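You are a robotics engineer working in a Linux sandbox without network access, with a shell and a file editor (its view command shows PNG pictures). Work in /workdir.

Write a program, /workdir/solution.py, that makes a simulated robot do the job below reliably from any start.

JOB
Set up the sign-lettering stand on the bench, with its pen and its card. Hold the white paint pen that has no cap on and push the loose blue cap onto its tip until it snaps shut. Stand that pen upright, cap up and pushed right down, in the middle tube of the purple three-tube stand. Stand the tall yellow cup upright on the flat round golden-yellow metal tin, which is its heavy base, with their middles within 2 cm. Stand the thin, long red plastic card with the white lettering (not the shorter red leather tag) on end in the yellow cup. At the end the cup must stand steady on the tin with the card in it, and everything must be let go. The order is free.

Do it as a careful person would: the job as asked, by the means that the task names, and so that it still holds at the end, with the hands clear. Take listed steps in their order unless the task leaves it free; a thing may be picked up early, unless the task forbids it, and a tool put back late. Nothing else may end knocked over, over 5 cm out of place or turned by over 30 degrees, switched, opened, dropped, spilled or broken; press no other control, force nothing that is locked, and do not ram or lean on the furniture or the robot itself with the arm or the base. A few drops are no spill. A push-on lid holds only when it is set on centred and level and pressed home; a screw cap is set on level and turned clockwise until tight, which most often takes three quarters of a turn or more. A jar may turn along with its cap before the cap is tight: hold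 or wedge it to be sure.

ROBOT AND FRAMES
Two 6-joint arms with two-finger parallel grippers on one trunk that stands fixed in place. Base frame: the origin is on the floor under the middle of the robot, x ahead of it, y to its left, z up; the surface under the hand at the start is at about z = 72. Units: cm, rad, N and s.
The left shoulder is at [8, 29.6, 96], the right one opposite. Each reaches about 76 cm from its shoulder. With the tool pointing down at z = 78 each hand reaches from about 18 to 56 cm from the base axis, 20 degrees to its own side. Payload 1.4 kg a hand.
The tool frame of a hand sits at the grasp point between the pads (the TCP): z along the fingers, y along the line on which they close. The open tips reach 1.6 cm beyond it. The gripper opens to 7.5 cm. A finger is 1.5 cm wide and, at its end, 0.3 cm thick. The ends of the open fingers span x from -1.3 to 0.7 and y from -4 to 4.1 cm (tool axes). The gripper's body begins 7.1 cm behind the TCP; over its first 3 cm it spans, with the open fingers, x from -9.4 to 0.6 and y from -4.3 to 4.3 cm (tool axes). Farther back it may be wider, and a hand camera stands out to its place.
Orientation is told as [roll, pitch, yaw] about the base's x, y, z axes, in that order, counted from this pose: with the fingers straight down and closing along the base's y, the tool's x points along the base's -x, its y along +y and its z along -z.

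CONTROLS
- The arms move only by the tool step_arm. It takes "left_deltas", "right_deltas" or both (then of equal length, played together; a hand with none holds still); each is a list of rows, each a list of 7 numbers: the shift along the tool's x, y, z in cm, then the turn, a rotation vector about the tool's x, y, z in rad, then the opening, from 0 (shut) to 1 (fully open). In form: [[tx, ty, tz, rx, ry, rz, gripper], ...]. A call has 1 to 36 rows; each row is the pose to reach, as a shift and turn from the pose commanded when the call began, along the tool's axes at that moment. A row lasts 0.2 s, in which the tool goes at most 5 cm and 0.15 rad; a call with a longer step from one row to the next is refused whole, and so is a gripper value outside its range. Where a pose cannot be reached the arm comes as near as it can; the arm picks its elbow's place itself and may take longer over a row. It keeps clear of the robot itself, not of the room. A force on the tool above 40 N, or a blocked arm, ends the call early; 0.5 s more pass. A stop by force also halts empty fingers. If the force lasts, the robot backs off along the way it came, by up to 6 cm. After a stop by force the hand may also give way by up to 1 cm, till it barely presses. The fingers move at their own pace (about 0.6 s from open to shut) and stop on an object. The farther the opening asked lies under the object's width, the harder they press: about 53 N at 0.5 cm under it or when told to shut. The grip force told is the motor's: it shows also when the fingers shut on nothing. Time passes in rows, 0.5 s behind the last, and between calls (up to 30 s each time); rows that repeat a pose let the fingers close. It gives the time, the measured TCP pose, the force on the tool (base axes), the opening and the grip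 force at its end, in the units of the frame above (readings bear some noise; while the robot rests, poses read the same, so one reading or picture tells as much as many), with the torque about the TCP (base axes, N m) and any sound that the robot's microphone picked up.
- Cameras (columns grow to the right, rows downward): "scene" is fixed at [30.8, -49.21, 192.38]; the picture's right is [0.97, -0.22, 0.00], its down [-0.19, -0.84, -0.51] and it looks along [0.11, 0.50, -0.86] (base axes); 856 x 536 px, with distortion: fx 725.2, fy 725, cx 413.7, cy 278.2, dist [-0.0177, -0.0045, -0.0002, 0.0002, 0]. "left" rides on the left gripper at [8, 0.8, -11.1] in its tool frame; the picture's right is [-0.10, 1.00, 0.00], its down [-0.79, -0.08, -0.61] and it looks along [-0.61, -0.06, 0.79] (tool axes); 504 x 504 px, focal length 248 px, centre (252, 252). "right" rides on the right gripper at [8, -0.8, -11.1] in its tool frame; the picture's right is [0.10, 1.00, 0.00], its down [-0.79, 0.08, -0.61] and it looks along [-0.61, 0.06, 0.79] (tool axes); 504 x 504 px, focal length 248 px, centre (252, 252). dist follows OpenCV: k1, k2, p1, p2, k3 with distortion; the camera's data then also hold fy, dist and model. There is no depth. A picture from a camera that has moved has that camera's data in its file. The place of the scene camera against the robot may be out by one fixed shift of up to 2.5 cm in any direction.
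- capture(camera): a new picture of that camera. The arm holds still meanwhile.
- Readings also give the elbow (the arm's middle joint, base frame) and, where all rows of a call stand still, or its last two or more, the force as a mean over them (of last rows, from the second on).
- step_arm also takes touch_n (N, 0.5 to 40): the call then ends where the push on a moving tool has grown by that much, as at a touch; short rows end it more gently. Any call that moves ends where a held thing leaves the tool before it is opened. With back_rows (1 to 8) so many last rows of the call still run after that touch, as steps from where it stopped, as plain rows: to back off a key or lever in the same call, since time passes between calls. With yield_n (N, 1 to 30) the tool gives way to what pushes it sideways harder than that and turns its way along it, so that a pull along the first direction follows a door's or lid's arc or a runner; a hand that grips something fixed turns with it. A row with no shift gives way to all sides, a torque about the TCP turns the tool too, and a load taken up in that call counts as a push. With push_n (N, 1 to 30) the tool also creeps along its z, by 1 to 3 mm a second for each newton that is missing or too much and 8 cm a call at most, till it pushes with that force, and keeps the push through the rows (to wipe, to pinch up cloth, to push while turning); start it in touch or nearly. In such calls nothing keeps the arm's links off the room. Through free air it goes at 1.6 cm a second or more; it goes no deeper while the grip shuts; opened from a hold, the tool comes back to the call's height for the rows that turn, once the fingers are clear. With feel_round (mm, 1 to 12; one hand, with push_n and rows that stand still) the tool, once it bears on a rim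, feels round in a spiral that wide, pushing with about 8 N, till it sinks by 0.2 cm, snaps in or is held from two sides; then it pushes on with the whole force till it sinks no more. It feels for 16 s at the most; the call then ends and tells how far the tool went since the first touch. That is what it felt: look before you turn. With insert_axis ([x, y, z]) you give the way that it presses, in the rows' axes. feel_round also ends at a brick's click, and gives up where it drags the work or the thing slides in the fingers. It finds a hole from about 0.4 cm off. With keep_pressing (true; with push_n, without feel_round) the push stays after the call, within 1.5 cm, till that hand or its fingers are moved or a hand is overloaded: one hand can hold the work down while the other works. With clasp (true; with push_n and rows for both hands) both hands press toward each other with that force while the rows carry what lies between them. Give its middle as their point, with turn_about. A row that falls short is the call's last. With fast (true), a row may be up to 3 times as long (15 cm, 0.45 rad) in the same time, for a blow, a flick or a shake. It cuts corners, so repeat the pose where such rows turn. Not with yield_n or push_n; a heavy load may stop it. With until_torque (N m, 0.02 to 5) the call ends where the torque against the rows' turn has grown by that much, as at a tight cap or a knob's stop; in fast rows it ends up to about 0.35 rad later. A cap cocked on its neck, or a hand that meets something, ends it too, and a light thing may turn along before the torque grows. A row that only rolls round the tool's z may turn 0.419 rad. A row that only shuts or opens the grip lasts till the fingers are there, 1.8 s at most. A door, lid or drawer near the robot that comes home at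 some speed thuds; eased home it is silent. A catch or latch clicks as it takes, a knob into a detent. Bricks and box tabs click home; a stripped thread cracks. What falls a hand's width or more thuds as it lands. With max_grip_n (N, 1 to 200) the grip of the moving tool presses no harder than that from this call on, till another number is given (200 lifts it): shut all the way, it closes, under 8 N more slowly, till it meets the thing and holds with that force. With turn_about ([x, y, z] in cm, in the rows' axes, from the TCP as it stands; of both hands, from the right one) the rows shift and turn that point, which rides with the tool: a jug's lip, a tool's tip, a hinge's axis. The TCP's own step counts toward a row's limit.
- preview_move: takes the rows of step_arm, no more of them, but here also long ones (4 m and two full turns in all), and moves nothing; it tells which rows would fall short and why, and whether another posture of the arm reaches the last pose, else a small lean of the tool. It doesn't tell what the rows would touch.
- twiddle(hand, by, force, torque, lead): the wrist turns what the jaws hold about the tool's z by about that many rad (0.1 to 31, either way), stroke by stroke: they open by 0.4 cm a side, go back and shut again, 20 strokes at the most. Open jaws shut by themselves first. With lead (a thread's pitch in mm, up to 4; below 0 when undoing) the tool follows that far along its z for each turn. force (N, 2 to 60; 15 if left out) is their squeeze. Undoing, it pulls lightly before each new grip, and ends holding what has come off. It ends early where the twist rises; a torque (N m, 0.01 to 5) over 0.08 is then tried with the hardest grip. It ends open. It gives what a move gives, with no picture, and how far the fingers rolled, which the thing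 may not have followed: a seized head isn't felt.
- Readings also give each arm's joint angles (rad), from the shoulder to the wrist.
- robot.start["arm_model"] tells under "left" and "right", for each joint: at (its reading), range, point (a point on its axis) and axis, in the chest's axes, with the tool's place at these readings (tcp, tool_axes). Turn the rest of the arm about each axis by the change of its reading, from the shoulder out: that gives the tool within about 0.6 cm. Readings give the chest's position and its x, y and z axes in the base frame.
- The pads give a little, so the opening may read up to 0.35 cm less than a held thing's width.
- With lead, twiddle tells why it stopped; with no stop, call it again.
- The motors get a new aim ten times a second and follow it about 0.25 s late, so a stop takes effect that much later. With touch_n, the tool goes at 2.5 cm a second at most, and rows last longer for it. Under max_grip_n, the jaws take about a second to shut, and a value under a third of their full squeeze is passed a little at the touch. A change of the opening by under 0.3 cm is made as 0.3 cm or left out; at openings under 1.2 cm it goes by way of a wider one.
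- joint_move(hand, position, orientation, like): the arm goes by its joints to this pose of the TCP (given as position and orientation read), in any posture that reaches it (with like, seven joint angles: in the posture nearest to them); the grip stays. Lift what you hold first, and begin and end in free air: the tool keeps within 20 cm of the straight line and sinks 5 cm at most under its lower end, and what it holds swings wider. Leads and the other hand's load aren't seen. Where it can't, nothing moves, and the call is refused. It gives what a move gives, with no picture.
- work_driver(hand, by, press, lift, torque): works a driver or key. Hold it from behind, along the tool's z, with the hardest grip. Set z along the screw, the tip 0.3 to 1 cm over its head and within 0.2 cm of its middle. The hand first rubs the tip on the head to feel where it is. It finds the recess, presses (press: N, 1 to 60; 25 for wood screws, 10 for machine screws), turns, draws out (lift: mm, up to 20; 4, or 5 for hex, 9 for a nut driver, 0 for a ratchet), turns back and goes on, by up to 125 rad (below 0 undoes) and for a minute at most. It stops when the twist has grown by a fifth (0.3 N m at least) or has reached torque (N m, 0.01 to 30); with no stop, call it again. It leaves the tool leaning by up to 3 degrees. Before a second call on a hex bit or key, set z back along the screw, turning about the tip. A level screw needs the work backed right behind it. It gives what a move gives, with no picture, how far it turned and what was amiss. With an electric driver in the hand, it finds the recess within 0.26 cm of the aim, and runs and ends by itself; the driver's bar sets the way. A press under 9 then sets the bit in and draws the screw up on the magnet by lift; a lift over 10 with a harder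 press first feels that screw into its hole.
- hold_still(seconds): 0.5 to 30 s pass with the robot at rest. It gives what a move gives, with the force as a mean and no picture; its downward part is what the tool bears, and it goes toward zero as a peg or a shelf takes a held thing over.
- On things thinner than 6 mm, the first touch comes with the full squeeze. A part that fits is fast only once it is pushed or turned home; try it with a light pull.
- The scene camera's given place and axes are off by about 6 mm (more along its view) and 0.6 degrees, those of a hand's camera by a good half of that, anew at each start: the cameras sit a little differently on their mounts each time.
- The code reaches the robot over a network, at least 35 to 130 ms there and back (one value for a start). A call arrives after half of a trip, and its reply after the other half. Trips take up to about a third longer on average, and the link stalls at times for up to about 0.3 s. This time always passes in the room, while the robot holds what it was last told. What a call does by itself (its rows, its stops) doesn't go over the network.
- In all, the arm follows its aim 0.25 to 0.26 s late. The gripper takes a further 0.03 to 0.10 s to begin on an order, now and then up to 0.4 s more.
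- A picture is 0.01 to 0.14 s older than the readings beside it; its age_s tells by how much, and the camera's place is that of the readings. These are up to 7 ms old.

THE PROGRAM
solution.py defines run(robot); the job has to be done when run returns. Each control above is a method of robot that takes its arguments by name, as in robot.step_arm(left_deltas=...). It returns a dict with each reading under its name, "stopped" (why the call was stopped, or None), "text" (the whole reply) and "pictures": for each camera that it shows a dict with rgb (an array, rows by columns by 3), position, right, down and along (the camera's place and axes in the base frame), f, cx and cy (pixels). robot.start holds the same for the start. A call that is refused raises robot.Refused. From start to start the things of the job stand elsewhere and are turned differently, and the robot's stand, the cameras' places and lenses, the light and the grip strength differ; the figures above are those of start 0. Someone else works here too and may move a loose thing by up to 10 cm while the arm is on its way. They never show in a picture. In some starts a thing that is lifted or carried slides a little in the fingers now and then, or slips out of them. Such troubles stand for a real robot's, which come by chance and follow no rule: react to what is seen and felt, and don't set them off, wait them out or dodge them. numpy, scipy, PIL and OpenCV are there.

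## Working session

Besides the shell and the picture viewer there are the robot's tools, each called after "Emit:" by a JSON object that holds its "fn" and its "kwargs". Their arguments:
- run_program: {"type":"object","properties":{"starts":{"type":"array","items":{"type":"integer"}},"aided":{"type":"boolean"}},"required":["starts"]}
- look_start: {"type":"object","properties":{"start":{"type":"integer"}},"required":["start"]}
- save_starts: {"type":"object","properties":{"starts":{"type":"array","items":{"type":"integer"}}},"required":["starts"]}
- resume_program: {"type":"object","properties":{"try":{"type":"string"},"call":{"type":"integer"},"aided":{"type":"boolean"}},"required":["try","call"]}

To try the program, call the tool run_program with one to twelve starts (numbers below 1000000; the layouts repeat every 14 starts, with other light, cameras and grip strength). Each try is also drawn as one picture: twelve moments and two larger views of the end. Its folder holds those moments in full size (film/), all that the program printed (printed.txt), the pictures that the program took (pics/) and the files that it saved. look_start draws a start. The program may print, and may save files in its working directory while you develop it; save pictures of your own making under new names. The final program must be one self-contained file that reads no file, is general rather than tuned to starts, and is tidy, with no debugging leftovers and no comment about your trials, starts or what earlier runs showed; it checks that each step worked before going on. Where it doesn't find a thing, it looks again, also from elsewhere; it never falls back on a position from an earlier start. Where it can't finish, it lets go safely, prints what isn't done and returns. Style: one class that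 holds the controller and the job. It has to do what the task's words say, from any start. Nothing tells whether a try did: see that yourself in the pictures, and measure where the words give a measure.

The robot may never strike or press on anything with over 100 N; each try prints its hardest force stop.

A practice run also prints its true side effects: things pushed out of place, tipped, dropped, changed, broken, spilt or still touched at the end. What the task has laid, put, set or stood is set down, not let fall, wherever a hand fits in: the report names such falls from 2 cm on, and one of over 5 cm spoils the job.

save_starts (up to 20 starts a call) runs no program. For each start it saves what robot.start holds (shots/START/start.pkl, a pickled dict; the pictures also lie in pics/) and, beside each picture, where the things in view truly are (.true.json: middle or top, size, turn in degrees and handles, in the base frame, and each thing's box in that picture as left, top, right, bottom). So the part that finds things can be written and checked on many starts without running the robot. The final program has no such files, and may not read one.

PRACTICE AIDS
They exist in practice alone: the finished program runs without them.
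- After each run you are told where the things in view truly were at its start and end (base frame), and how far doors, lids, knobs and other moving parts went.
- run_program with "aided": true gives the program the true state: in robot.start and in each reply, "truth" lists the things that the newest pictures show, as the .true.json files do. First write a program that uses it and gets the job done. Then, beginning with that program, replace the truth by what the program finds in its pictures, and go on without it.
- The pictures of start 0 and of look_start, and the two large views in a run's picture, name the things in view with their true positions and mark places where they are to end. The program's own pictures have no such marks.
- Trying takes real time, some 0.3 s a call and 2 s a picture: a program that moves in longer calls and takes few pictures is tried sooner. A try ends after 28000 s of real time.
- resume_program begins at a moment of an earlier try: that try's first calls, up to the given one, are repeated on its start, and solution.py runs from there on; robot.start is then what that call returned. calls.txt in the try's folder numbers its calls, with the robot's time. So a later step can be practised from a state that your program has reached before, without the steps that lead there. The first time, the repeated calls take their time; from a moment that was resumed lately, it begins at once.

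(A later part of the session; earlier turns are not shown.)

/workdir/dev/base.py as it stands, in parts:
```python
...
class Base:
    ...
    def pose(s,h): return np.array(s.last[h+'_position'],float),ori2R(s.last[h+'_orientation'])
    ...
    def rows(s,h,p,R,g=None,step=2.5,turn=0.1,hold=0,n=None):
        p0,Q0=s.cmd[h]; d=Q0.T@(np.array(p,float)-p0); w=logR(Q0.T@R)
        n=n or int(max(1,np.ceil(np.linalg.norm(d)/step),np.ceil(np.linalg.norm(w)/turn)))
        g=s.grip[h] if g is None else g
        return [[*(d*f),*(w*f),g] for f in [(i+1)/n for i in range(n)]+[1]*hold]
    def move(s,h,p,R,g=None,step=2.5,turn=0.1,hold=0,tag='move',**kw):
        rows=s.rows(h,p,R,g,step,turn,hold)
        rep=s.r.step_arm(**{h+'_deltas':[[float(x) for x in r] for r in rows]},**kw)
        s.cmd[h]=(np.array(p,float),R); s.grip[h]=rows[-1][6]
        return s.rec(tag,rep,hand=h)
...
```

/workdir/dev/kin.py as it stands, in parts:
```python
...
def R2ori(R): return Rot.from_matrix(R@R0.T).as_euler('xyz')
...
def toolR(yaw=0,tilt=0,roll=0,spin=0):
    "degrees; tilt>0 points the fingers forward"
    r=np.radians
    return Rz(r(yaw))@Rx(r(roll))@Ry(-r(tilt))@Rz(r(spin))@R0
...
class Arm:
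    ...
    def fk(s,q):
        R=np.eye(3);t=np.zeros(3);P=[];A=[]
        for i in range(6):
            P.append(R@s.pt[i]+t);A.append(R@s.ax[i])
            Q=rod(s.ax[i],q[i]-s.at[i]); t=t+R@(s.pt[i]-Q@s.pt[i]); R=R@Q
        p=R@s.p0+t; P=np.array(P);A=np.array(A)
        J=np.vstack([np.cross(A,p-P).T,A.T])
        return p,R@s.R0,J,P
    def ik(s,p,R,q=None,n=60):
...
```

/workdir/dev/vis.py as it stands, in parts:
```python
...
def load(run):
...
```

```bash
cd /workdir; cat dev/vis.py dev/shape.py dev/mont.py
```

```text
import sys;sys.path.insert(0,'/workdir/dev')
from kin import *
import cv2,pickle
from types import SimpleNamespace as NS
from scipy.ndimage import map_coordinates
np.set_printoptions(precision=2,suppress=True,linewidth=170)
def mount(h):
    s=1 if h=='left' else -1
    al=np.array([-0.6094,-s*0.0598,0.7906]);al/=np.linalg.norm(al)
    r=np.array([-s*0.0977,0.9952,0]);r-=al*(al@r);r/=np.linalg.norm(r)
    return np.array([8.02,s*0.78,-11.06]),np.array([r,np.cross(al,r),al]).T
def lathe(*prof,at=(0,0)):
    a=np.arange(40)*np.pi/20
    return np.vstack([np.c_[r*np.cos(a)+at[0],r*np.sin(a)+at[1],np.full(40,z)] for r,z in prof])
def box(x,y,z0,z1): return np.array([[i*x/2,j*y/2,z] for i in(-1,1) for j in(-1,1) for z in(z0,z1)])
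HUES={'blue':(220,16,0.45),'red':(0,14,0.5),'purple':(268,18,0.35),'yellow':(48,12,0.34)}
def ramp(x,a,b): return np.clip((x-a)/(b-a),0,1)
def prep(rgb,ref=None):
    f=rgb.astype(np.float32); body=(rgb if ref is None else ref)[440:500,215:290].mean((0,1))
    f=cv2.GaussianBlur(f*(np.array([0.97,1,1.05])*body[1]/body).astype(np.float32),(0,0),0.7)
    H,S,V=cv2.split(cv2.cvtColor(cv2.GaussianBlur(f,(0,0),0.7),cv2.COLOR_RGB2HSV))
    like={k:ramp(np.abs((H-h+180)%360-180),w+4,w-4)*ramp(S,s-0.08,s+0.08)*ramp(V,20,35) for k,(h,w,s) in HUES.items()}
    like['dark']=ramp(V,105,75)*ramp(S,0.4,0.25)
    warm=(f[...,0]-f[...,2]); warm=cv2.GaussianBlur(warm,(0,0),1.0)/(V+5)
    like['white']=ramp(warm,0.085,0.035)*ramp(S,0.3,0.2)*ramp(V,55,80)
    return NS(f=f,like=like,H=H,S=S,V=V,warm=warm,body=body)
F=248.1
def proj(Y): return Y[:,:2]/np.maximum(Y[:,2:],0.5)*F+252
def hull(u):
    k=cv2.convexHull(u.astype(np.float32),returnPoints=False)[:,0]
    d=u[np.roll(k,-1)]-u[k]; L=np.linalg.norm(d,axis=1)+1e-9
    return k,np.c_[d[:,1],-d[:,0]]/L[:,None],L
def outline(parts,R,t,step=3.0,rings=()):
    H=[]
    for V,col in parts:
        Y=V@R.T+t;u=proj(Y);k,n,L=hull(u);H.append((V,Y,u,k,n,L,col))
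    X=[];N=[];C=[]
    for i,(V,Y,u,k,n,L,col) in enumerate(H):
        c=np.r_[0,np.cumsum(L)]; s=np.arange(step/2,c[-1],max(step,c[-1]/160)); e=np.searchsorted(c,s)-1; a=(s-c[e])/L[e]
        i0=k[e];i1=np.roll(k,-1)[e]; a=a*Y[i0,2]/(a*Y[i0,2]+(1-a)*Y[i1,2])
        x=V[i0]+(V[i1]-V[i0])*a[:,None]; p=proj(x@R.T+t); ok=np.ones(len(x),bool)
        for j,(_,_,u2,k2,n2,_,_) in enumerate(H):
            if j!=i: ok&=(p@n2.T-(u2[k2]*n2).sum(1)).max(1)>(1.5 if j<i else -0.3)
        X.append(x[ok]);N.append(n[e][ok]);C+=[col]*ok.sum()
    for r,z,sg,col in rings:
        a=np.arange(24)*np.pi/12; nr=np.c_[np.cos(a),np.sin(a),0*a]; x=nr*r+[0,0,z]; Y=x@R.T+t
        ok=((nr@R.T)*Y).sum(1)/np.linalg.norm(Y,axis=1)<-0.25
        p=proj(Y); tg=proj(Y+0.01*np.cross([0,0,1],nr)@R.T)-p; n=np.c_[tg[:,1],-tg[:,0]]/np.linalg.norm(tg,axis=1)[:,None]
        n*=np.sign((n*(proj(Y+0.01*sg*R[:,2])-p)).sum(1))[:,None]
        X.append(x[ok]);N.append(n[ok]);C+=[col]*ok.sum()
    return np.vstack(X),np.vstack(N),np.array(C)
OPP=np.array([[0.4,0.4,0.4],[1.4,-1.4,0],[0.8,0.8,-1.6]],np.float32)
def edges(im,u,n,col,reach,mask=None):
    t=np.arange(-reach-3,reach+3.01,0.5); P=(u[:,None]+n[:,None]*t[None,:,None]).astype(np.float32)
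    get=lambda a:cv2.remap(a,P[...,0],P[...,1],cv2.INTER_LINEAR,borderMode=cv2.BORDER_REPLICATE)
    c=get(im.f)@OPP.T; g=np.linalg.norm(c[:,8:-4]-c[:,4:-8],axis=2)
    L=np.zeros(P.shape[:2],np.float32)
    for k in set(col): L[col==k]=get(im.like[k])[col==k]
    m=len(t)-12
    inside=sum(L[:,i:i+m] for i in range(4))/4; outside=sum(L[:,9+i:9+i+m] for i in range(4))/4
    t=t[6:-6]
    q=inside*(1-np.where(col=='white',0.6,1)[:,None]*outside)
    sc=np.sqrt(g)*q*np.exp(-0.5*(t/reach)**2)
    k=sc.argmax(1);i=np.arange(len(u))
    for _ in range(3):
        k=np.clip(k,1,m-2); k=k+np.argmax(np.c_[g[i,k-1],g[i,k],g[i,k+1]],1)-1
    ok=(k>0)&(k<m-1);k=np.clip(k,1,m-2)
    a,b,c=g[i,k-1],g[i,k],g[i,k+1]
    off=t[k]+0.5*np.clip(0.5*(a-c)/(a-2*b+c-1e-6),-1,1)
    ok&=(q[i,k]>0.25)&(b>10)
    return off,ok
FINGER=np.array([[0.66,2.2,-4.5],[0.66,1.14,-2],[0.66,0.74,-1],[0.66,0.28,1.63],[0.66,0,1.63],[-0.43,0,1.63],[-1.87,0,0],[-2.71,0,-1.5],[-5.58,0,-4]])
def gripmask(c,M,w):
    m=np.zeros((504,504),np.uint8)
    for sg in(-1,1):
        for V in (FINGER[2:7],np.vstack([FINGER[[0,1,2,6,7,8]],[[0.66,0,-1],[0.66,2.5,-6.8],[0.66,0,-6.8],[-9.4,0,-6.8]]])):
            u=proj((V*[1,sg,1]+[0,sg*w/2,0]-c)@M); cv2.fillConvexPoly(m,cv2.convexHull(np.round(u).astype(np.int32)),1)
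    m[325:,45:460]=1
    return cv2.dilate(m,np.ones((7,7),np.uint8))
def calib(ims,h):
    c,M=mount(h); x=np.zeros(6); P=np.diag(1/np.array([.35,.35,.35,.005,.005,.005])**2)
    for reach in (14,10,6,4,3,2):
        A=P.copy();b=-P@x
        for im,w in ims:
          for sg in(-1,1):
            V=FINGER*[1,sg,1]+[0,sg*w/2,0]; cc=c+x[:3];MM=rv(x[3:])@M
            X=[];N=[]
            for a0,a1 in zip(V[:-1],V[1:]):
                d=np.diff(proj((np.array([a0,a1])-cc)@MM),axis=0)[0];L=np.linalg.norm(d);k=max(1,int(L/3))
                for s in (np.arange(k)+.5)/k: X.append(a0+(a1-a0)*s);N.append(np.array([-d[1],d[0]])/L*sg)
            X=np.array(X);N=np.array(N);Y=(X-cc)@MM;u=proj(Y)
            off,ok=edges(im,u,N,np.array(['dark']*len(u)),reach); ok&=u[:,1]<292
            a=np.c_[N,-(N*Y[:,:2]).sum(1)/Y[:,2]]*F/Y[:,2:]@MM.T
            J=-np.c_[a,np.cross(X-cc,a)]; W=ok/(1+(off/(reach/4))**2)/0.7**2
            A+=J.T@(J*W[:,None]);b+=J.T@(W*off)
        x+=np.linalg.solve(A,b)
    return c+x[:3],rv(x[3:])@M,x,np.median(np.abs(off[ok])),ok.mean()
def load(run):
    L=pickle.load(open(f'/workdir/runs/{run}/log.pkl','rb'));out=[];T={}
    for d in L:
        for t in d.get('truth',[]): T[t['name']]=t
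        if 'left_position' in d: last=d
        if d['tag']=='cap' and d['cam']!='scene':
            h=d['cam']; out.append(NS(h=h,rgb=d['pictures'][h]['rgb'],p=np.array(last[h+'_position']),R=ori2R(last[h+'_orientation']),w=last[h+'_width'],q=np.array(last[h+'_joint angles'])[[0,1,3,4,5,6]],T=dict(T),force=last[h+'_wrist_force']))
    return L[0],out
from vis import *
from scipy.optimize import least_squares
S0=dict(capr=0.9,capc=0.1,plate=0.4,tuber=1.5,tubex=4.7,tubez=4.8,sx=15.,sy=7.,cupr=3.2,cupr0=3.2,tinr=4.2,tinc=0.2,cardt=0.35,cardx=7.5,cardy=3.0,penr=0.8,sh=3.55,shc=0.15,neckr=0.55,ne=5.35,nec=0.12,nibr=0.2,tip=6.15,tail=-6.15,tailr=0.75,b0=1.8,b1=2.65)
def shapes(S):
    s=NS(**S)
    return {'paint pen cap':([(lathe((s.capr,-2),(s.capr,2-s.capc),(s.capr-s.capc,2)),'blue')],()),
     'paint pen stand':([(box(s.sx,s.sy,-2.4,-2.4+s.plate),'purple')]+[(lathe((s.tuber,-2.2),(s.tuber,s.tubez-2.4),at=(x,0)),'purple') for x in(-s.tubex,0,s.tubex)],()),
     'pen cup':([(lathe((s.cupr0,-4.5),(s.cupr,4.5)),'yellow')],()),
     'wax tin':([(lathe((s.tinr,-1),(s.tinr,1-s.tinc),(s.tinr-s.tinc,1)),'yellow')],()),
     'colour swatch':([(box(s.cardx,s.cardy,-0.2,s.cardt-0.2),'red')],()),
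     'paint pen':([(lathe((s.tailr,s.tail),(s.penr,s.tail+1.2),(s.penr,s.sh-s.shc),(s.penr-s.shc,s.sh)),'white'),(lathe((s.neckr,s.sh),(s.neckr,s.ne-s.nec),(s.neckr-s.nec,s.ne)),'white'),(lathe((s.nibr,s.ne),(0.08,s.tip)),'blue')],[(s.penr,s.b0,-1,'blue'),(s.penr,s.b1,1,'blue')])}
def opose(t):
    R=Rz(np.radians(t['yaw']))
    if t['name']=='paint pen': R=Rz(np.radians(t['yaw']%180))@Rx(np.pi/2)
    return np.array(t['centre']),R
def fitcam(p,im,mnt,SH,names):
    c,M=mnt; mask=gripmask(c,M,p.w); x=np.zeros(6);Pi=np.diag(1/np.array([1,1,1,.1,.1,.1])**2)
    for reach in (24,20,16,12,8,5,3,3,2):
        R=rv(x[3:])@p.R;t=p.p+x[:3];C=R@M;cc=t+R@c;A=Pi.copy();b=-Pi@x;obs={}
        for nm in names:
            po,Ro=opose(p.T[nm])
            if nm=='paint pen' and reach>8: continue
            tc=C.T@(po-cc)
            if tc[2]<4 or np.linalg.norm(tc)>48: continue
            X,N,col=outline(SH[nm][0],C.T@Ro,tc,rings=SH[nm][1]); Y=X@(C.T@Ro).T+tc;u=proj(Y)
            ok=(u.min(1)>4)&(u.max(1)<500)&(Y[:,2]>2); ui=np.clip(u,0,503).astype(int); ok&=mask[ui[:,1],ui[:,0]]==0
            if ok.sum()<8: continue
            X,N,col,Y,u=X[ok],N[ok],col[ok],Y[ok],u[ok]
            if nm=='paint pen':
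                a=proj(np.outer(np.linspace(-5,1,12),(C.T@Ro)[:,2])+tc); w0=np.median(map_coordinates(im.warm,a[:,::-1].T,order=1))
                im.like['white']=ramp(im.warm-w0,0.07,0.03)*ramp(im.S,0.35,0.25)*ramp(im.V,45,65)
            off,ok=edges(im,u,N,col,reach)
            a=np.c_[N,-(N*Y[:,:2]).sum(1)/Y[:,2]]*F/Y[:,2:]@C.T
            J=-np.c_[a,np.cross(X@Ro.T+po-t,a)]; W=ok/(1+(off/(reach/3))**2)/1.5**2
            A+=J.T@(J*W[:,None]);b+=J.T@(W*off); obs[nm]=(u,N,off,ok,col,X)
        x+=np.linalg.solve(A,b)
    return x,np.sqrt(np.diag(np.linalg.inv(A))),obs
def draw(p,obs,z=2):
    o=cv2.resize(p.rgb[:330,:,::-1],None,fx=z,fy=z,interpolation=cv2.INTER_CUBIC)
    for u,N,off,ok,*_ in obs.values():
        for a,k in zip(u,ok): cv2.circle(o,tuple(np.round((a+.5)*z-.5).astype(int)),1,(0,255,0) if k else (0,0,255),-1)
    return o
if __name__=='__main__':
    S=pickle.load(open('dev/S.pkl','rb')) if len(sys.argv)>1 else S0
    SH=shapes(S);D=[];ims=[]
    for s in (0,5,9):
        st,P=load(f'003_start{s}')
        mn={h:calib([(prep(st['pictures'][h]['rgb']),7.5)],h)[:2] for h in('left','right')}
        for k,p in enumerate(P[:24]):
            im=prep(p.rgb,st['pictures'][p.h]['rgb'])
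            names=[n for n in SH if not(n=='paint pen' and s==0 and k>=4)]
            x,sd,obs=fitcam(p,im,mn[p.h],SH,names)
            al=np.concatenate([np.abs(o[2][o[3]]) for o in obs.values()]+[[0]]); fr=np.concatenate([o[3] for o in obs.values()]+[[0]]).mean()
            print(s,p.h[0],k,p.q,'dp',x[:3],'dw',np.degrees(x[3:]),'sd %.2f %.1f'%(sd[:3].max(),np.degrees(sd[3:].max())),'med %.2f fr %.2f'%(np.median(al),fr))
            D.append((s,k,p,mn[p.h],x,sd,obs,fr))
            if s==5 and k in(5,8,13,15): ims.append(draw(p,obs))
    pickle.dump(D,open('dev/D.pkl','wb'))
    cv2.imwrite('view/a.png',np.vstack([np.hstack(ims[:2]),np.hstack(ims[2:])]))
import sys,cv2,numpy as np
def mont(files,cols,out,scale=1.0):
    ims=[cv2.imread(f) for f in files]
    ims=[cv2.resize(i,None,fx=scale,fy=scale,interpolation=cv2.INTER_AREA if scale<1 else cv2.INTER_CUBIC) for i in ims]
    h=max(i.shape[0] for i in ims);w=max(i.shape[1] for i in ims)
    rows=(len(ims)+cols-1)//cols
    M=np.zeros((rows*h,cols*w,3),np.uint8)
    for k,i in enumerate(ims):
        M[k//cols*h:k//cols*h+i.shape[0],k%cols*w:k%cols*w+i.shape[1]]=i
    cv2.imwrite(out,M)
if __name__=='__main__':
    mont(sys.argv[4:],int(sys.argv[2]),sys.argv[1],float(sys.argv[3]))
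```

View /workdir/start0/pics/000_scene.png

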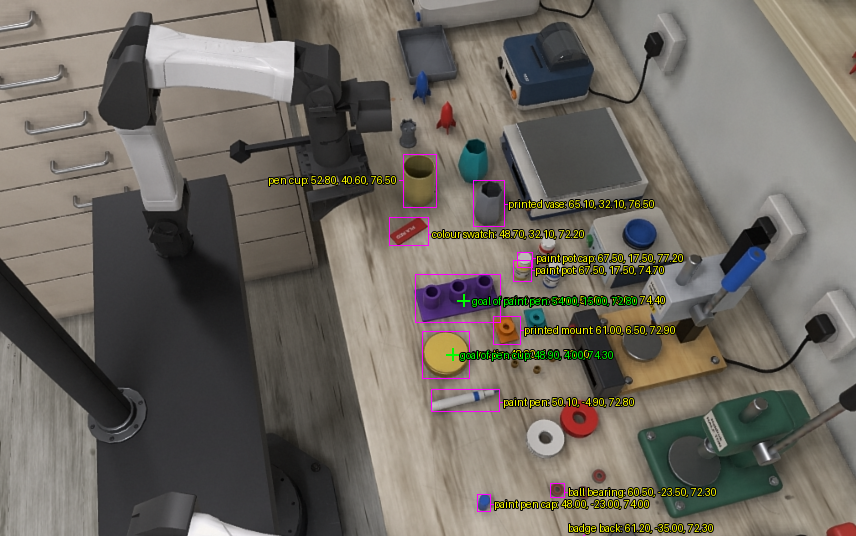

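```bash
cd /workdir; ls runs/003_start5 runs/003_start5/pics | head -70; python3 dev/mont.py view/a.png 4 0.8 $(ls runs/003_start5/pics/*.png | grep -v scene | sed -n '3,14p'); cat dev/tab.py; python3 dev/tab.py | head -40
```

```text
runs/003_start5:
calls.txt
film
film.png
log.pkl
pics
printed.txt
solution.py

runs/003_start5/pics:
000_left.json
000_left.png
000_right.json
000_right.png
000_scene.json
000_scene.png
002_right.json
002_right.png
004_right.json
004_right.png
007_right.json
007_right.png
009_right.json
009_right.png
011_right.json
011_right.png
013_right.json
013_right.png
016_right.json
016_right.png
018_right.json
018_right.png
021_right.json
021_right.png
023_right.json
023_right.png
025_right.json
025_right.png
028_left.json
028_left.png
030_left.json
030_left.png
032_left.json
032_left.png
034_left.json
034_left.png
037_left.json
037_left.png
039_left.json
039_left.png
041_left.json
041_left.png
043_left.json
043_left.png
046_left.json
046_left.png
048_left.json
048_left.png
050_left.json
050_left.png
052_left.json
052_left.png
056_left.json
056_left.png
058_left.json
058_left.png
061_left.json
061_left.png
064_left.json
064_left.png
import json,pickle,glob,sys
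names=["paint pen","paint pen cap","paint pen stand","paint pen stand middle well","pen cup","wax tin","colour swatch"]
for s in range(20):
    T={}
    for c in ['scene','left','right']:
        for t in json.load(open(f'shots/{s}/pics/000_{c}.true.json'))['things']:
            T.setdefault(t['name'],t)
    st=pickle.load(open(f'shots/{s}/start.pkl','rb'))
    print('==',s,st['left_position'],st['right_position'],st['chest position'],st['pictures']['scene']['position'],st['pictures']['scene']['f'],st['pictures']['scene']['rgb'].shape)
    for n in names:
        t=T.get(n)
        if t: print('   ',n,t.get('centre',t.get('top')),t['size'],t['yaw'],t.get('tilt'),t.get('foot_top_z'))
        else: print('   ',n,'MISSING')
    print('    others',[(n,t.get('centre')) for n,t in T.items() if n not in names])
== 0 [30.85, 24.72, 98.78] [30.1, -40.01, 99.44] [-0.0, 0.0, 95.99] [ 30.8  -49.21 192.38] 725.2 (536, 856, 3)
    paint pen [50.1, -4.9, 72.8] [1.6, 1.6, 12.3] 91.0 90 [71.7, 73.9]
    paint pen cap [48.0, -23.0, 74.0] [1.8, 1.8, 4.0] 0.0 0 [72.0, 76.0]
    paint pen stand [54.0, 15.0, 74.4] [15.0, 7.0, 4.8] 0.0 0 [72.0, 76.8]
    paint pen stand middle well [54.0, 15.0, 72.8] [2.2, 2.2] 0.0 None None
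    pen cup [52.8, 40.6, 76.5] [6.4, 6.4, 9.0] -63.0 0 [72.0, 81.0]
    wax tin [48.9, 4.0, 73.0] [8.4, 8.4, 2.0] 24.0 0 [72.0, 74.0]
    colour swatch [48.7, 32.1, 72.2] [7.5, 3.0, 0.4] -156.0 0 [72.0, 72.4]
    others [('badge front', [61.2, -43.5, 72.3]), ('badge back', [61.2, -35.0, 72.3]), ('printed vase', [65.1, 32.1, 76.5]), ('paint pot cap', [67.5, 17.5, 77.2]), ('printed mount', [61.0, 6.5, 72.9]), ('ball bearing', [60.5, -23.5, 72.3]), ('leather key tag', [63.0, -53.0, 72.2]), ('paint pot', [67.5, 17.5, 74.7])]
== 1 [31.65, 23.89, 91.65] [36.25, -47.69, 91.9] [0.0, 0.0, 95.98] [ 63.75 -77.28 218.06] 503.2 (536, 856, 3)
    paint pen [50.1, -9.9, 72.8] [1.6, 1.6, 12.3] 91.0 90 [71.7, 73.9]
    paint pen cap [48.0, -28.0, 74.0] [1.8, 1.8, 4.0] 0.0 0 [72.0, 76.0]
    paint pen stand [54.0, 10.0, 74.4] [15.0, 7.0, 4.8] 0.0 0 [72.0, 76.8]
    paint pen stand middle well [54.0, 10.0, 72.8] [2.2, 2.2] 0.0 None None
    pen cup [50.1, 33.3, 76.5] [6.4, 6.4, 9.0] -119.0 0 [72.0, 81.0]
    wax tin [46.6, -2.0, 73.0] [8.4, 8.4, 2.0] -165.0 0 [72.0, 74.0]
    colour swatch [51.8, 23.4, 72.2] [7.5, 3.0, 0.4] -94.0 0 [72.0, 72.4]
    others [('pen tub', None), ('wheeled stand', [10.5, 299.0, 33.7]), ('badge front', [61.2, -48.5, 72.3]), ('badge back', [61.2, -40.0, 72.3]), ('leather key tag', [63.0, -58.0, 72.2]), ('ball bearing', [60.5, -28.5, 72.3]), ('printed vase', [65.1, 27.1, 76.5]), ('game turret', [54.0, 50.0, 74.8])]
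== 2 [29.39, 16.01, 100.25] [28.52, -42.84, 95.98] [0.02, -0.01, 96.01] [ 26.89 -72.12 224.16] 725.2 (536, 856, 3)
    paint pen [50.1, -9.9, 72.8] [1.6, 1.6, 12.3] 91.0 90 [71.7, 73.9]
    paint pen cap [48.0, -28.0, 74.0] [1.8, 1.8, 4.0] 0.0 0 [72.0, 76.0]
    paint pen stand [54.0, 10.0, 74.4] [15.0, 7.0, 4.8] 0.0 0 [72.0, 76.8]
    paint pen stand middle well [54.0, 10.0, 72.8] [2.2, 2.2] 0.0 None None
    pen cup [50.1, 28.3, 76.5] [6.4, 6.4, 9.0] 107.0 0 [72.0, 81.0]
    wax tin [49.1, -1.5, 73.0] [8.4, 8.4, 2.0] -80.0 0 [72.0, 74.0]
    colour swatch [38.4, 27.7, 72.2] [7.5, 3.0, 0.4] 103.0 0 [72.0, 72.4]
    others [('pen tub', None), ('badge back', [61.2, -40.0, 72.3]), ('badge front', [61.2, -48.5, 72.3]), ('ball bearing', [60.5, -28.5, 72.3]), ('printed mount', [61.0, 1.5, 72.9]), ('leather key tag', [63.0, -58.0, 72.2]), ('paint pot cap', [67.5, 12.5, 77.2]), ('printed vase', [65.1, 27.1, 76.5])]
== 3 [36.09, 15.77, 92.0] [34.67, -49.82, 95.33] [0.0, -0.01, 96.02] [ 82.31 -42.63 201.47] 432.4 (536, 856, 3)
    paint pen [50.1, -14.9, 72.8] [1.6, 1.6, 12.3] 91.0 90 [71.7, 73.9]
    paint pen cap [48.0, -33.0, 74.0] [1.8, 1.8, 4.0] 0.0 0 [72.0, 76.0]
    paint pen stand [54.0, 5.0, 74.4] [15.0, 7.0, 4.8] 0.0 0 [72.0, 76.8]
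    paint pen stand middle well [54.0, 5.0, 72.8] [2.2, 2.2] 0.0 None None
    pen cup [46.4, 26.4, 76.5] [6.4, 6.4, 9.0] 45.0 0 [72.0, 81.0]
    wax tin [47.6, -7.4, 73.0] [8.4, 8.4, 2.0] -102.0 0 [72.0, 74.0]
    colour swatch [37.1, 28.0, 72.2] [7.5, 3.0, 0.4] -87.0 0 [72.0, 72.4]
    others [('wheeled stand', [10.5, 294.0, 33.7]), ('printed vase', [65.1, 22.1, 76.5]), ('badge front', [61.2, -53.5, 72.3]), ('paint pot cap', [67.5, 7.5, 77.2]), ('badge back', [61.2, -45.0, 72.3]), ('printed mount', [61.0, -3.5, 72.9]), ('paint pot', [67.5, 7.5, 74.7]), ('game turret', [54.0, 45.0, 74.8])]
== 4 [33.14, 21.8, 99.65] [36.79, -14.21, 91.99] [-0.0, -0.01, 95.99] [ 67.27 318.17 194.92] 541.0 (536, 856, 3)
    paint pen [45.1, -14.9, 72.8] [1.6, 1.6, 12.3] 91.0 90 [71.7, 73.9]
    paint pen cap [43.0, -33.0, 74.0] [1.8, 1.8, 4.0] 0.0 0 [72.0, 76.0]
    paint pen stand [49.0, 5.0, 74.4] [15.0, 7.0, 4.8] 0.0 0 [72.0, 76.8]Traceback (most recent call last):
  File "/workdir/dev/tab.py", line 14, in <module>
    print('    others',[(n,t.get('centre')) for n,t in T.items() if n not in names])
    ~~~~~^^^^^^^^^^^^^^^^^^^^^^^^^^^^^^^^^^^^^^^^^^^^^^^^^^^^^^^^^^^^^^^^^^^^^^^^^^^
BrokenPipeError: [Errno 32] Broken pipe
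```

View /workdir/view/a.png

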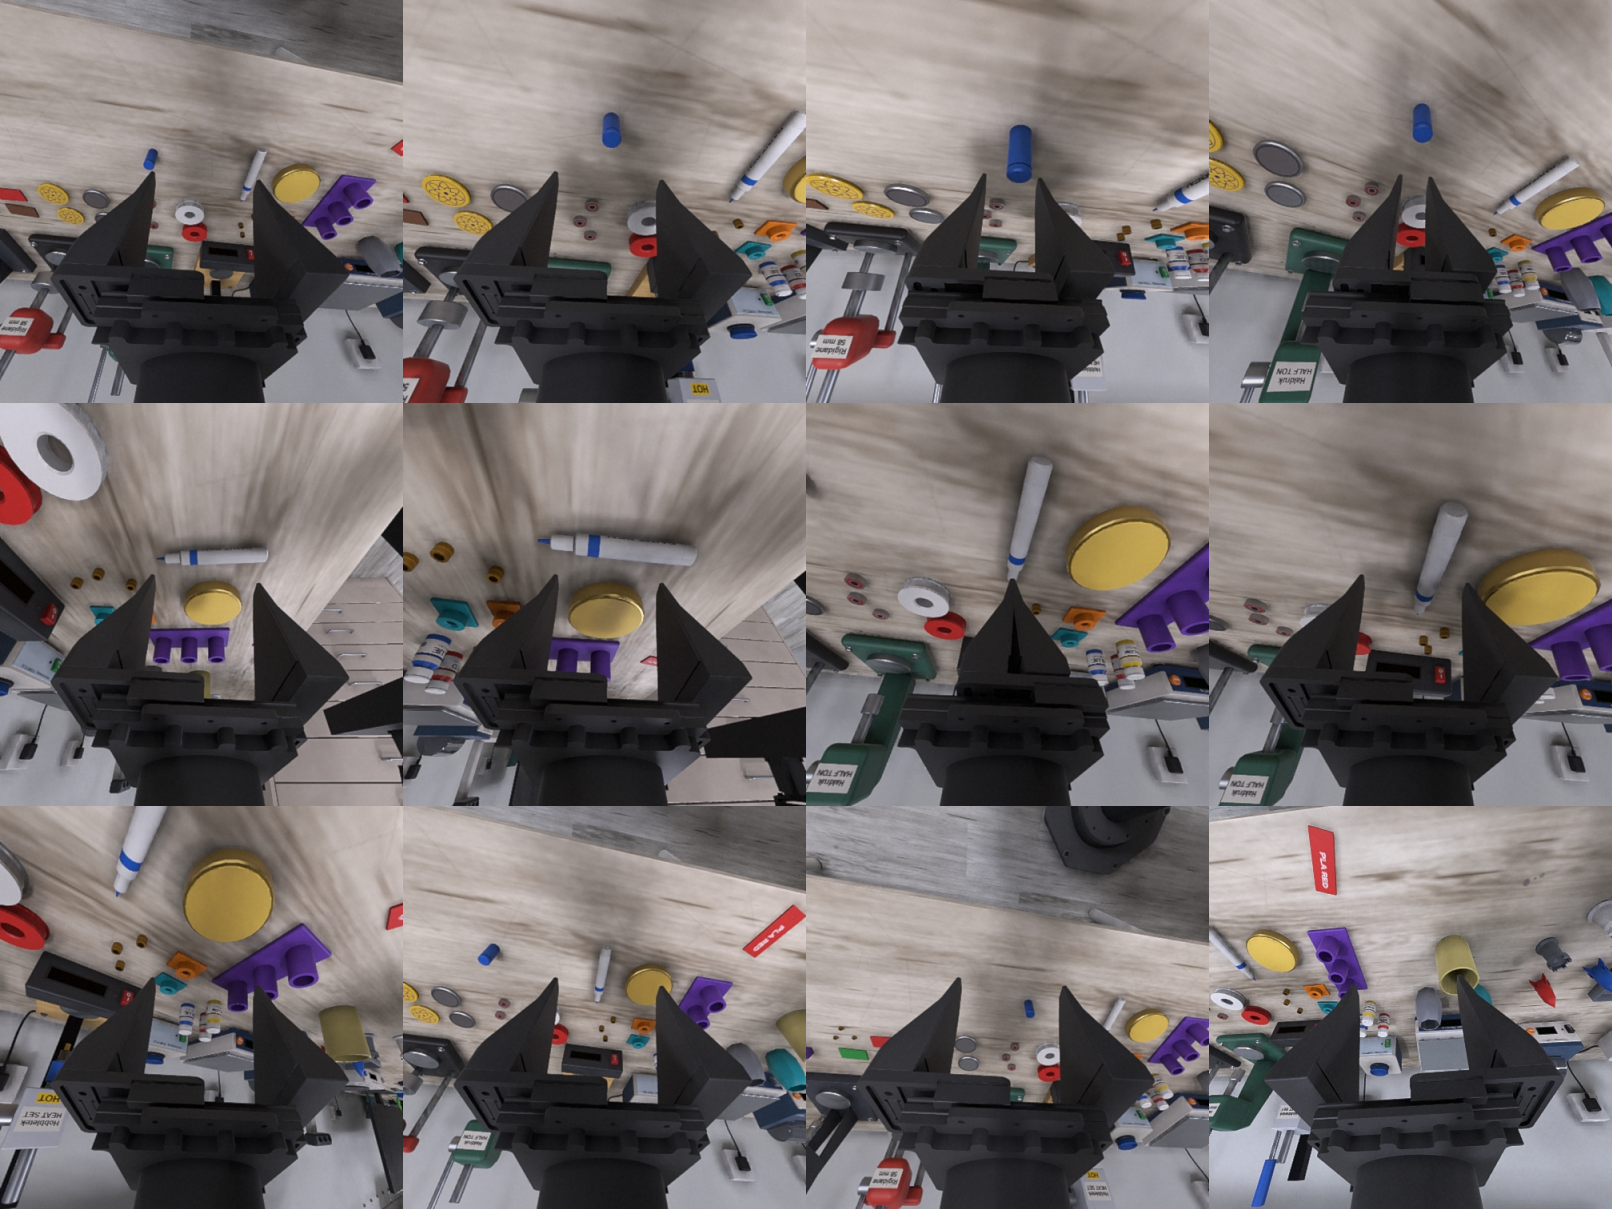

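```bash
cd /workdir; python3 - <<'E'
import json
for s in range(14):
    T={}
    for c in ['scene','left','right']:
        for t in json.load(open(f'shots/{s}/pics/000_{c}.true.json'))['things']:
            T.setdefault(t['name'],t)
    f=lambda n:(str([round(x) for x in T[n]['centre'][:2]]) if n in T else '-')
    print(s,'pen',f('paint pen'),'cap',f('paint pen cap'),'stand',f('paint pen stand'),'tin',f('wax tin'),'cup',f('pen cup'),'card',f('colour swatch'),T.get('colour swatch',{}).get('yaw'))
E
python3 - <<'E'
import pickle
st=pickle.load(open('/workdir/shots/0/start.pkl','rb'))
print(st['arm_model']['right'])
E
```

```text
0 pen [50, -5] cap [48, -23] stand [54, 15] tin [49, 4] cup [53, 41] card [49, 32] -156.0
1 pen [50, -10] cap [48, -28] stand [54, 10] tin [47, -2] cup [50, 33] card [52, 23] -94.0
2 pen [50, -10] cap [48, -28] stand [54, 10] tin [49, -2] cup [50, 28] card [38, 28] 103.0
3 pen [50, -15] cap [48, -33] stand [54, 5] tin [48, -7] cup [46, 26] card [37, 28] -87.0
4 pen [45, -15] cap [43, -33] stand [49, 5] tin [40, -6] cup [45, 31] card [51, 16] -42.0
5 pen [50, -10] cap [48, -28] stand [54, 10] tin [50, -1] cup [53, 32] card [37, 14] -18.0
6 pen [55, -5] cap [53, -23] stand [59, 15] tin [53, 5] cup [59, 28] card [46, 22] -70.0
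7 pen [55, -10] cap [53, -28] stand [59, 10] tin [49, -2] cup [60, 28] card [57, 19] 158.0
8 pen [50, -10] cap [48, -28] stand [54, 10] tin [50, -1] cup [53, 35] card [41, 10] 166.0
9 pen [50, -10] cap [48, -28] stand [54, 10] tin [50, -1] cup [50, 34] card [42, 33] 156.0
10 pen [50, -5] cap [48, -23] stand [54, 15] tin [52, 3] cup [55, 38] card [41, 22] 153.0
11 pen [45, -10] cap [43, -28] stand [49, 10] tin [40, -1] cup [43, 35] card [33, 19] -166.0
12 pen [50, -10] cap [48, -28] stand [54, 10] tin [48, 0] cup [50, 35] card [40, 12] 170.0
13 pen [50, -5] cap [48, -23] stand [54, 15] tin [49, 6] cup [46, 33] card [35, 19] -111.0
{'at': [-0.33231, 0.11188, 0.0, 1.65056, 1.37567, 1.58057, -0.3283], 'range': [[-2.58309, 3.01942], [-1.53589, 2.05949], [0.0, 0.0], [0.03491, 3.05433], [-1.53589, 1.53589], [0.03491, 3.10669], [-2.05949, 2.05949]], 'point': [[6.0, -30.0, -4.09], [7.89, -30.65, 0.0], [7.89, -30.65, 0.0], [10.68, -31.61, 26.24], [34.49, -39.83, 27.46], [38.25, -41.13, 20.07], [34.51, -39.88, 16.53]], 'axis': [[0.0, 0.0, 1.0], [0.3263, 0.9453, 0.0], [0.0, 0.0, 0.0], [0.3263, 0.9453, 0.0], [0.3263, 0.9453, 0.0], [-0.9453, 0.3263, -0.0035], [0.0001, -0.0104, -0.9999]], 'slides': [False, False, False, False, False, False, False], 'tcp': [30.12, -40.0, 3.43], 'tool_axes': [[-1.0, 0.004, -0.0001], [0.004, 0.9999, -0.0104], [0.0001, -0.0104, -0.9999]]}
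```

```bash
cd /workdir; cat > dev/t7.py <<'E'
from vis import *
for run in ('003_start0','003_start5','003_start9'):
    L=pickle.load(open(f'runs/{run}/log.pkl','rb')); st=L[0]
    for h in('right','left'):
        A=Arm(st,h); prev=A.at.copy(); D=[];S=[]
        for d in L:
            if d['tag']=='move' and d.get('hand')==h:
                q=np.array(d[h+'_joint angles'])[[0,1,3,4,5,6]]
                qc,e=A.ik(*d['cmd'][h],q); D.append(np.degrees(q-qc)); S.append(np.degrees(q-prev)); prev=q
        D=np.array(D);S=np.array(S)
        out=[]
        for j in range(6):
            k=np.abs(S[:,j])>1.5
            X=np.c_[np.ones(k.sum()),-np.sign(S[k,j])]
            c=np.linalg.lstsq(X,D[k,j],rcond=None)[0]; out.append('%5.2f %5.2f (%.2f)'%(*c,np.std(D[k,j]-X@c)))
        print(run[-6:],h[0],' | '.join(out))
D=pickle.load(open('dev/D.pkl','rb'))
for s in(0,5,9):
    st=pickle.load(open(f'runs/003_start{s}/log.pkl','rb'))[0]
    for h in('right','left'):
        A=Arm(st,h); rows=[];y=[];W=[]
        for s1,k,p,mn,x,sd,obs,fr in D:
            if s1==s and p.h==h and fr>0.6:
                J=A.fk(p.q)[2]; rows.append(J);y.append(x);W.append(1/np.sqrt(sd**2+np.array([.08]*3+[.004]*3)**2))
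        if not rows: continue
        y=np.concatenate(y);W=np.concatenate(W)
        for nm,X in(('joint',np.vstack(rows)),('world',np.vstack([np.eye(6)]*len(rows))),('j+p',np.vstack([np.c_[J,np.eye(6)[:,:3]] for J in rows])),('j+w',np.vstack([np.c_[J,np.eye(6)] for J in rows]))):
            c=np.linalg.lstsq(X*W[:,None],y*W,rcond=None)[0]; r=(y-X@c).reshape(-1,6)
            print(s,h[0],len(rows),nm,'rms',r[:,:3].std(0),np.degrees(r[:,3:].std(0)),np.degrees(c[:6]) if nm!='world' else '',c[6:9])
E
python3 dev/t7.py
```

```text
start0 r -0.04  0.23 (0.07) |  0.12  0.53 (0.48) |  0.16  0.31 (0.41) | -0.04  0.32 (0.33) | -0.05  0.28 (0.11) |  0.01  0.35 (0.15)
start0 l  0.06  0.24 (0.10) | -0.11  0.54 (0.47) |  0.03  0.35 (0.35) |  0.04  0.20 (0.20) |  0.01  0.27 (0.17) | -0.01  0.27 (0.16)
start5 r -0.02  0.25 (0.09) |  0.11  0.53 (0.44) |  0.05  0.13 (0.38) | -0.13  0.19 (0.27) | -0.02  0.25 (0.11) |  0.02  0.22 (0.12)
start5 l -0.03  0.12 (0.11) | -0.01  0.52 (0.28) |  0.17  0.32 (0.41) | -0.06  0.22 (0.27) |  0.03  0.29 (0.21) | -0.01  0.27 (0.15)
start9 r  0.03  0.20 (0.15) |  0.02  0.29 (0.54) |  0.26 -0.07 (0.72) | -0.12  0.20 (0.43) | -0.05  0.21 (0.14) | -0.04  0.34 (0.15)
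start9 l -0.01  0.13 (0.12) | -0.01  0.44 (0.42) |  0.07  0.16 (0.37) | -0.07  0.19 (0.36) | -0.03  0.29 (0.14) | -0.12  0.31 (0.21)
0 r 10 joint rms [0.07 0.15 0.2 ] [0.29 0.31 0.34] [ 0.95 -0.93  1.5  -1.58  2.8   2.46] []
0 r 10 world rms [0.06 0.13 0.11] [0.43 0.46 0.31]  []
0 r 10 j+p rms [0.1  0.14 0.14] [0.27 0.32 0.34] [ 0.59 -0.07  1.03 -2.01  2.69  2.12] [-0.34  0.17  0.44]
0 r 10 j+w rms [0.1  0.1  0.07] [0.15 0.32 0.3 ] [ 0.52  0.43  0.49 -0.71  1.77  2.1 ] [0.08 0.14 0.69]
0 l 13 joint rms [0.2  0.18 0.19] [0.83 0.55 0.43] [-0.98 -0.79  0.74 -0.35 -1.96  1.06] []
0 l 13 world rms [0.19 0.23 0.2 ] [0.89 0.71 0.71]  []
0 l 13 j+p rms [0.16 0.2  0.2 ] [0.79 0.55 0.4 ] [-0.41 -0.96  1.57 -1.01 -1.79  1.59] [0.25 0.43 0.23]
0 l 13 j+w rms [0.17 0.2  0.17] [0.73 0.56 0.39] [-0.39 -0.36  1.06 -0.27 -1.89  1.66] [0.39 0.47 0.5 ]
5 r 11 joint rms [0.13 0.32 0.18] [0.22 0.37 1.14] [-0.67  2.12 -3.19  3.75 -0.65 -4.2 ] []
5 r 11 world rms [0.2  0.38 0.29] [1.19 0.48 1.19]  []
5 r 11 j+p rms [0.07 0.13 0.15] [0.21 0.39 1.14] [-0.48 -0.08  0.9   2.13 -0.58 -4.01] [1.19 0.26 0.1 ]
5 r 11 j+w rms [0.07 0.13 0.1 ] [0.2  0.5  1.12] [-0.36  0.3   0.36  3.04 -0.26 -4.21] [1.34 0.32 0.21]
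5 l 13 joint rms [0.13 0.18 0.23] [0.13 0.32 0.19] [ 0.03 -1.9   2.46 -2.59 -0.41  0.38] []
5 l 13 world rms [0.12 0.16 0.17] [0.35 0.33 0.23]  []
5 l 13 j+p rms [0.07 0.1  0.08] [0.16 0.33 0.19] [-0.12  0.2  -0.03 -2.48 -0.42  0.21] [-1.06  0.21  0.32]
5 l 13 j+w rms [0.08 0.07 0.07] [0.12 0.34 0.19] [-0.24  0.35 -0.21 -1.94 -0.57  0.5 ] [-0.93  0.14  0.4 ]
9 r 11 joint rms [0.05 0.16 0.1 ] [0.17 0.37 0.24] [ 0.36 -0.23  0.46 -0.5   0.98 -0.68] []
9 r 11 world rms [0.05 0.13 0.07] [0.09 0.29 0.24]  []
9 r 11 j+p rms [0.08 0.13 0.12] [0.17 0.37 0.24] [ 0.24 -0.42  1.29 -1.08  0.95 -0.8 ] [0.15 0.16 0.2 ]
9 r 11 j+w rms [0.07 0.1  0.06] [0.18 0.3  0.23] [-0.11  0.18  0.49 -0.    0.1  -0.41] [0.28 0.21 0.38]
9 l 9 joint rms [0.29 0.78 0.35] [0.2  0.47 0.18] [ 0.48  5.39 -6.93  8.61  1.91 -1.26] []
9 l 9 world rms [0.31 0.88 0.57] [1.75 1.16 0.35]  []
9 l 9 j+p rms [0.17 0.2  0.18] [0.09 0.45 0.19] [ 0.73 -0.24  1.95  6.09  2.16 -1.12] [ 3.41 -0.4   0.25]
9 l 9 j+w rms [0.12 0.16 0.16] [0.26 0.44 0.18] [ 0.8   0.22  0.76  8.03  1.87 -0.91] [ 3.63 -0.3   0.13]
```

```bash
cd /workdir; cat > dev/exp1.py <<'E'
import sys,os
sys.path.insert(0,'/workdir/dev')
from base import *
def run(robot):
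    b=Base(robot)
    b.move('right',[44,-14,88],toolR(70,45),step=4,turn=0.14)
    b.move('left',[42,12,90],toolR(-50,60),step=4,turn=0.14)
    out={}
    for h in('right','left'):
        A=b.arm[h]; q0=A.ik(*b.cmd[h],b.q(h))[0]; rows=[]
        seq=list(np.arange(0,1.51,0.15))+list(np.arange(1.35,-1.51,-0.15))+list(np.arange(-1.35,0.01,0.15))+[1,-1,0.8,-0.8,0.6,-0.6,0.4,-0.4,0.2,0]
        sg=np.array([1,1,1,1,1,1.]) if h=='right' else np.array([1,-1,1,-1,1,1.])
        for a in seq:
            p,R=A.fk(q0+np.radians(a)*sg)[:2]
            rep=b.move(h,p,R)
            q=A.ik(*b.pose(h),b.q(h))[0]
            rows.append(np.r_[a,np.degrees(q-q0)*sg,rep[h+'_wrist_force'],rep[h+'_ft_torque']])
        out[h]=np.array(rows)
    pickle.dump(out,open('stair.pkl','wb'))
    print(rep['text'])
    p,R=b.cmd['left']
    rep=robot.joint_move(hand='left',position=[float(x) for x in p+[0,3,2]],orientation=[float(x) for x in R2ori(R)])
    print(rep['text'], p+[0,3,2], R2ori(R))
    print({k:v for k,v in robot.capture(camera='left')['pictures']['left'].items() if k!='rgb'})
E
cp dev/exp1.py solution.py
```

```text
(no output)
```

Emit:
{"fn": "run_program", "kwargs": {"starts": [0], "aided": true}}

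```text
start 0: the program ran to its end; ended at 84 s after 106 calls; force stops 0; side effects: none; picture: runs/004_start0/film.png
truly, at the start (base frame, cm): paint pen middle [50.1, -4.9, 72.8], turned 91.0 degrees; paint pen stand middle well top [54.0, 15.0, 72.8], turned 0.0 degrees; pen cup middle [52.8, 40.6, 76.5], turned -63.0 degrees; wax tin middle [48.9, 4.0, 73.0], turned 24.0 degrees; colour swatch middle [48.7, 32.1, 72.2], turned -156.0 degrees; paint pen cap middle [48.0, -23.0, 74.0], turned 0.0 degrees; paint pen stand middle [54.0, 15.0, 74.4], turned 0.0 degrees; badge front middle [61.2, -43.5, 72.3], turned -88.0 degrees; badge back middle [61.2, -35.0, 72.3], turned -88.0 degrees; printed vase middle [65.1, 32.1, 76.5], turned 20.0 degrees; paint pot cap middle [67.5, 17.5, 77.2], turned -92.0 degrees; printed mount middle [61.0, 6.5, 72.9], turned -88.0 degrees; ball bearing middle [60.5, -23.5, 72.3], turned -92.0 degrees; leather key tag middle [63.0, -53.0, 72.2], turned -88.0 degrees; paint pot middle [67.5, 17.5, 74.7], turned -92.0 degrees
truly, at the end (base frame, cm): paint pen middle [50.1, -4.9, 72.8], turned 91.0 degrees; paint pen stand middle well top [54.0, 15.0, 72.8], turned 0.0 degrees; pen cup middle [52.8, 40.6, 76.5], turned -63.0 degrees; wax tin middle [48.9, 4.0, 73.0], turned 24.0 degrees; colour swatch middle [48.7, 32.1, 72.2], turned -156.0 degrees; pen tub top [52.8, 40.6, 72.4], turned -63.0 degrees; paint pen cap middle [48.0, -23.0, 74.0], turned 0.0 degrees; paint pen stand middle [54.0, 15.0, 74.4], turned 0.0 degrees; idler wheel middle [61.2, -15.0, 72.9], turned -88.0 degrees; ball bearing middle [60.5, -23.5, 72.3], turned -92.0 degrees; brass insert middle [60.5, -0.5, 72.6], turned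 -92.0 degrees; brass insert middle [64.0, -2.5, 72.6], turned -88.0 degrees; ball bearing middle [64.5, -25.0, 72.3], turned -88.0 degrees; idler wheel middle [68.0, -13.0, 72.9], turned -95.0 degrees; printed mount middle [61.0, 6.5, 72.9], turned -88.0 degrees; paint pot cap middle [67.5, 17.5, 77.2], turned -92.0 degrees
t: 83.2
left_position: [41.96, 12.02, 89.97]
left_orientation: [0.002, -1.045, -0.879]
left_wrist_force: [0.8, -0.6, -1.3]
left_ft_torque: [0.0, -0.06, 0.01]
left_width: 7.49
left_finger_force: 0.1
left_joint angles: [0.297, 0.072, 0.0, 2.428, -0.321, 1.077, -0.318]
left_elbow: [9.71, 28.91, 122.29]
right_position: [44.07, -13.97, 87.98]
right_orientation: [0.002, -0.785, 1.22]
right_wrist_force: [-0.4, 0.2, 0.2]
right_ft_torque: [0.03, -0.02, 0.01]
right_width: 7.49
right_finger_force: 0.0
right_joint angles: [0.22, 0.314, 0.0, 1.979, 0.354, 0.932, -0.834]
right_elbow: [15.9, -27.82, 121.1]
left joints allow a turn about the tool's z of: [1.745, -2.443]
chest position: [-0.0, 0.0, 95.99]
chest axes: [[1.0, 0.0, 0.0], [0.0, 1.0, 0.0], [0.0, 0.0, 1.0]]
t: 84.0
left_position: [41.86, 14.91, 91.5]
left_orientation: [-0.009, -1.037, -0.868]
left_wrist_force: [-0.9, -2.2, -0.8]
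left_ft_torque: [0.01, -0.04, 0.08]
left_width: 7.49
left_finger_force: 0.0
left_joint angles: [0.202, 0.0, 0.0, 2.409, -0.188, 1.004, -0.38]
left_elbow: [7.91, 29.61, 122.4]
right_position: [44.11, -14.09, 87.98]
right_orientation: [0.002, -0.785, 1.218]
right_wrist_force: [4.0, 0.3, -0.5]
right_ft_torque: [-0.01, 0.04, 0.02]
right_width: 7.49
right_finger_force: 0.0
right_joint angles: [0.218, 0.314, 0.0, 1.979, 0.354, 0.932, -0.834]
right_elbow: [15.9, -27.82, 121.1]
chest position: [-0.0, 0.0, 95.99]
chest axes: [[1.0, 0.0, 0.0], [0.0, 1.0, 0.0], [0.0, 0.0, 1.0]] [42. 15. 92.] [-0.   -1.05 -0.87]
{'position': array([33.73, 25.92, 90.19]), 'right': array([0.79, 0.6 , 0.08]), 'down': array([-0.14,  0.05,  0.99]), 'along': array([ 0.59, -0.8 ,  0.12]), 'f': 248.1, 'cx': 252.0, 'cy': 252.0, 'age_s': 0.037}
```

```bash
cd /workdir; python3 - <<'E'
import pickle,numpy as np,cv2
o=pickle.load(open('runs/004_start0/stair.pkl','rb'))
im=np.full((600,1500,3),255,np.uint8)
for r,h in enumerate(o):
    d=o[h]
    for j in range(6):
        ox,oy=125+250*j,150+300*r
        P=lambda a,b:(int(ox+a*75),int(oy-b*130))
        cv2.line(im,P(-1.6,0),P(1.6,0),(0,0,0));cv2.line(im,P(0,-1),P(0,1),(0,0,0))
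        for v in(-.5,.5): cv2.line(im,P(-1.6,v),P(1.6,v),(200,200,200))
        for k in range(1,len(d)):
            cv2.line(im,P(d[k-1,0],d[k-1,1+j]-d[k-1,0]),P(d[k,0],d[k,1+j]-d[k,0]),(255,0,0) if k<41 else (0,0,255))
            cv2.circle(im,P(d[k,0],d[k,1+j]-d[k,0]),2,(255,0,0) if k<41 else (0,0,255),-1)
cv2.imwrite('view/a.png',im)
E
```

```text
(no output)
```

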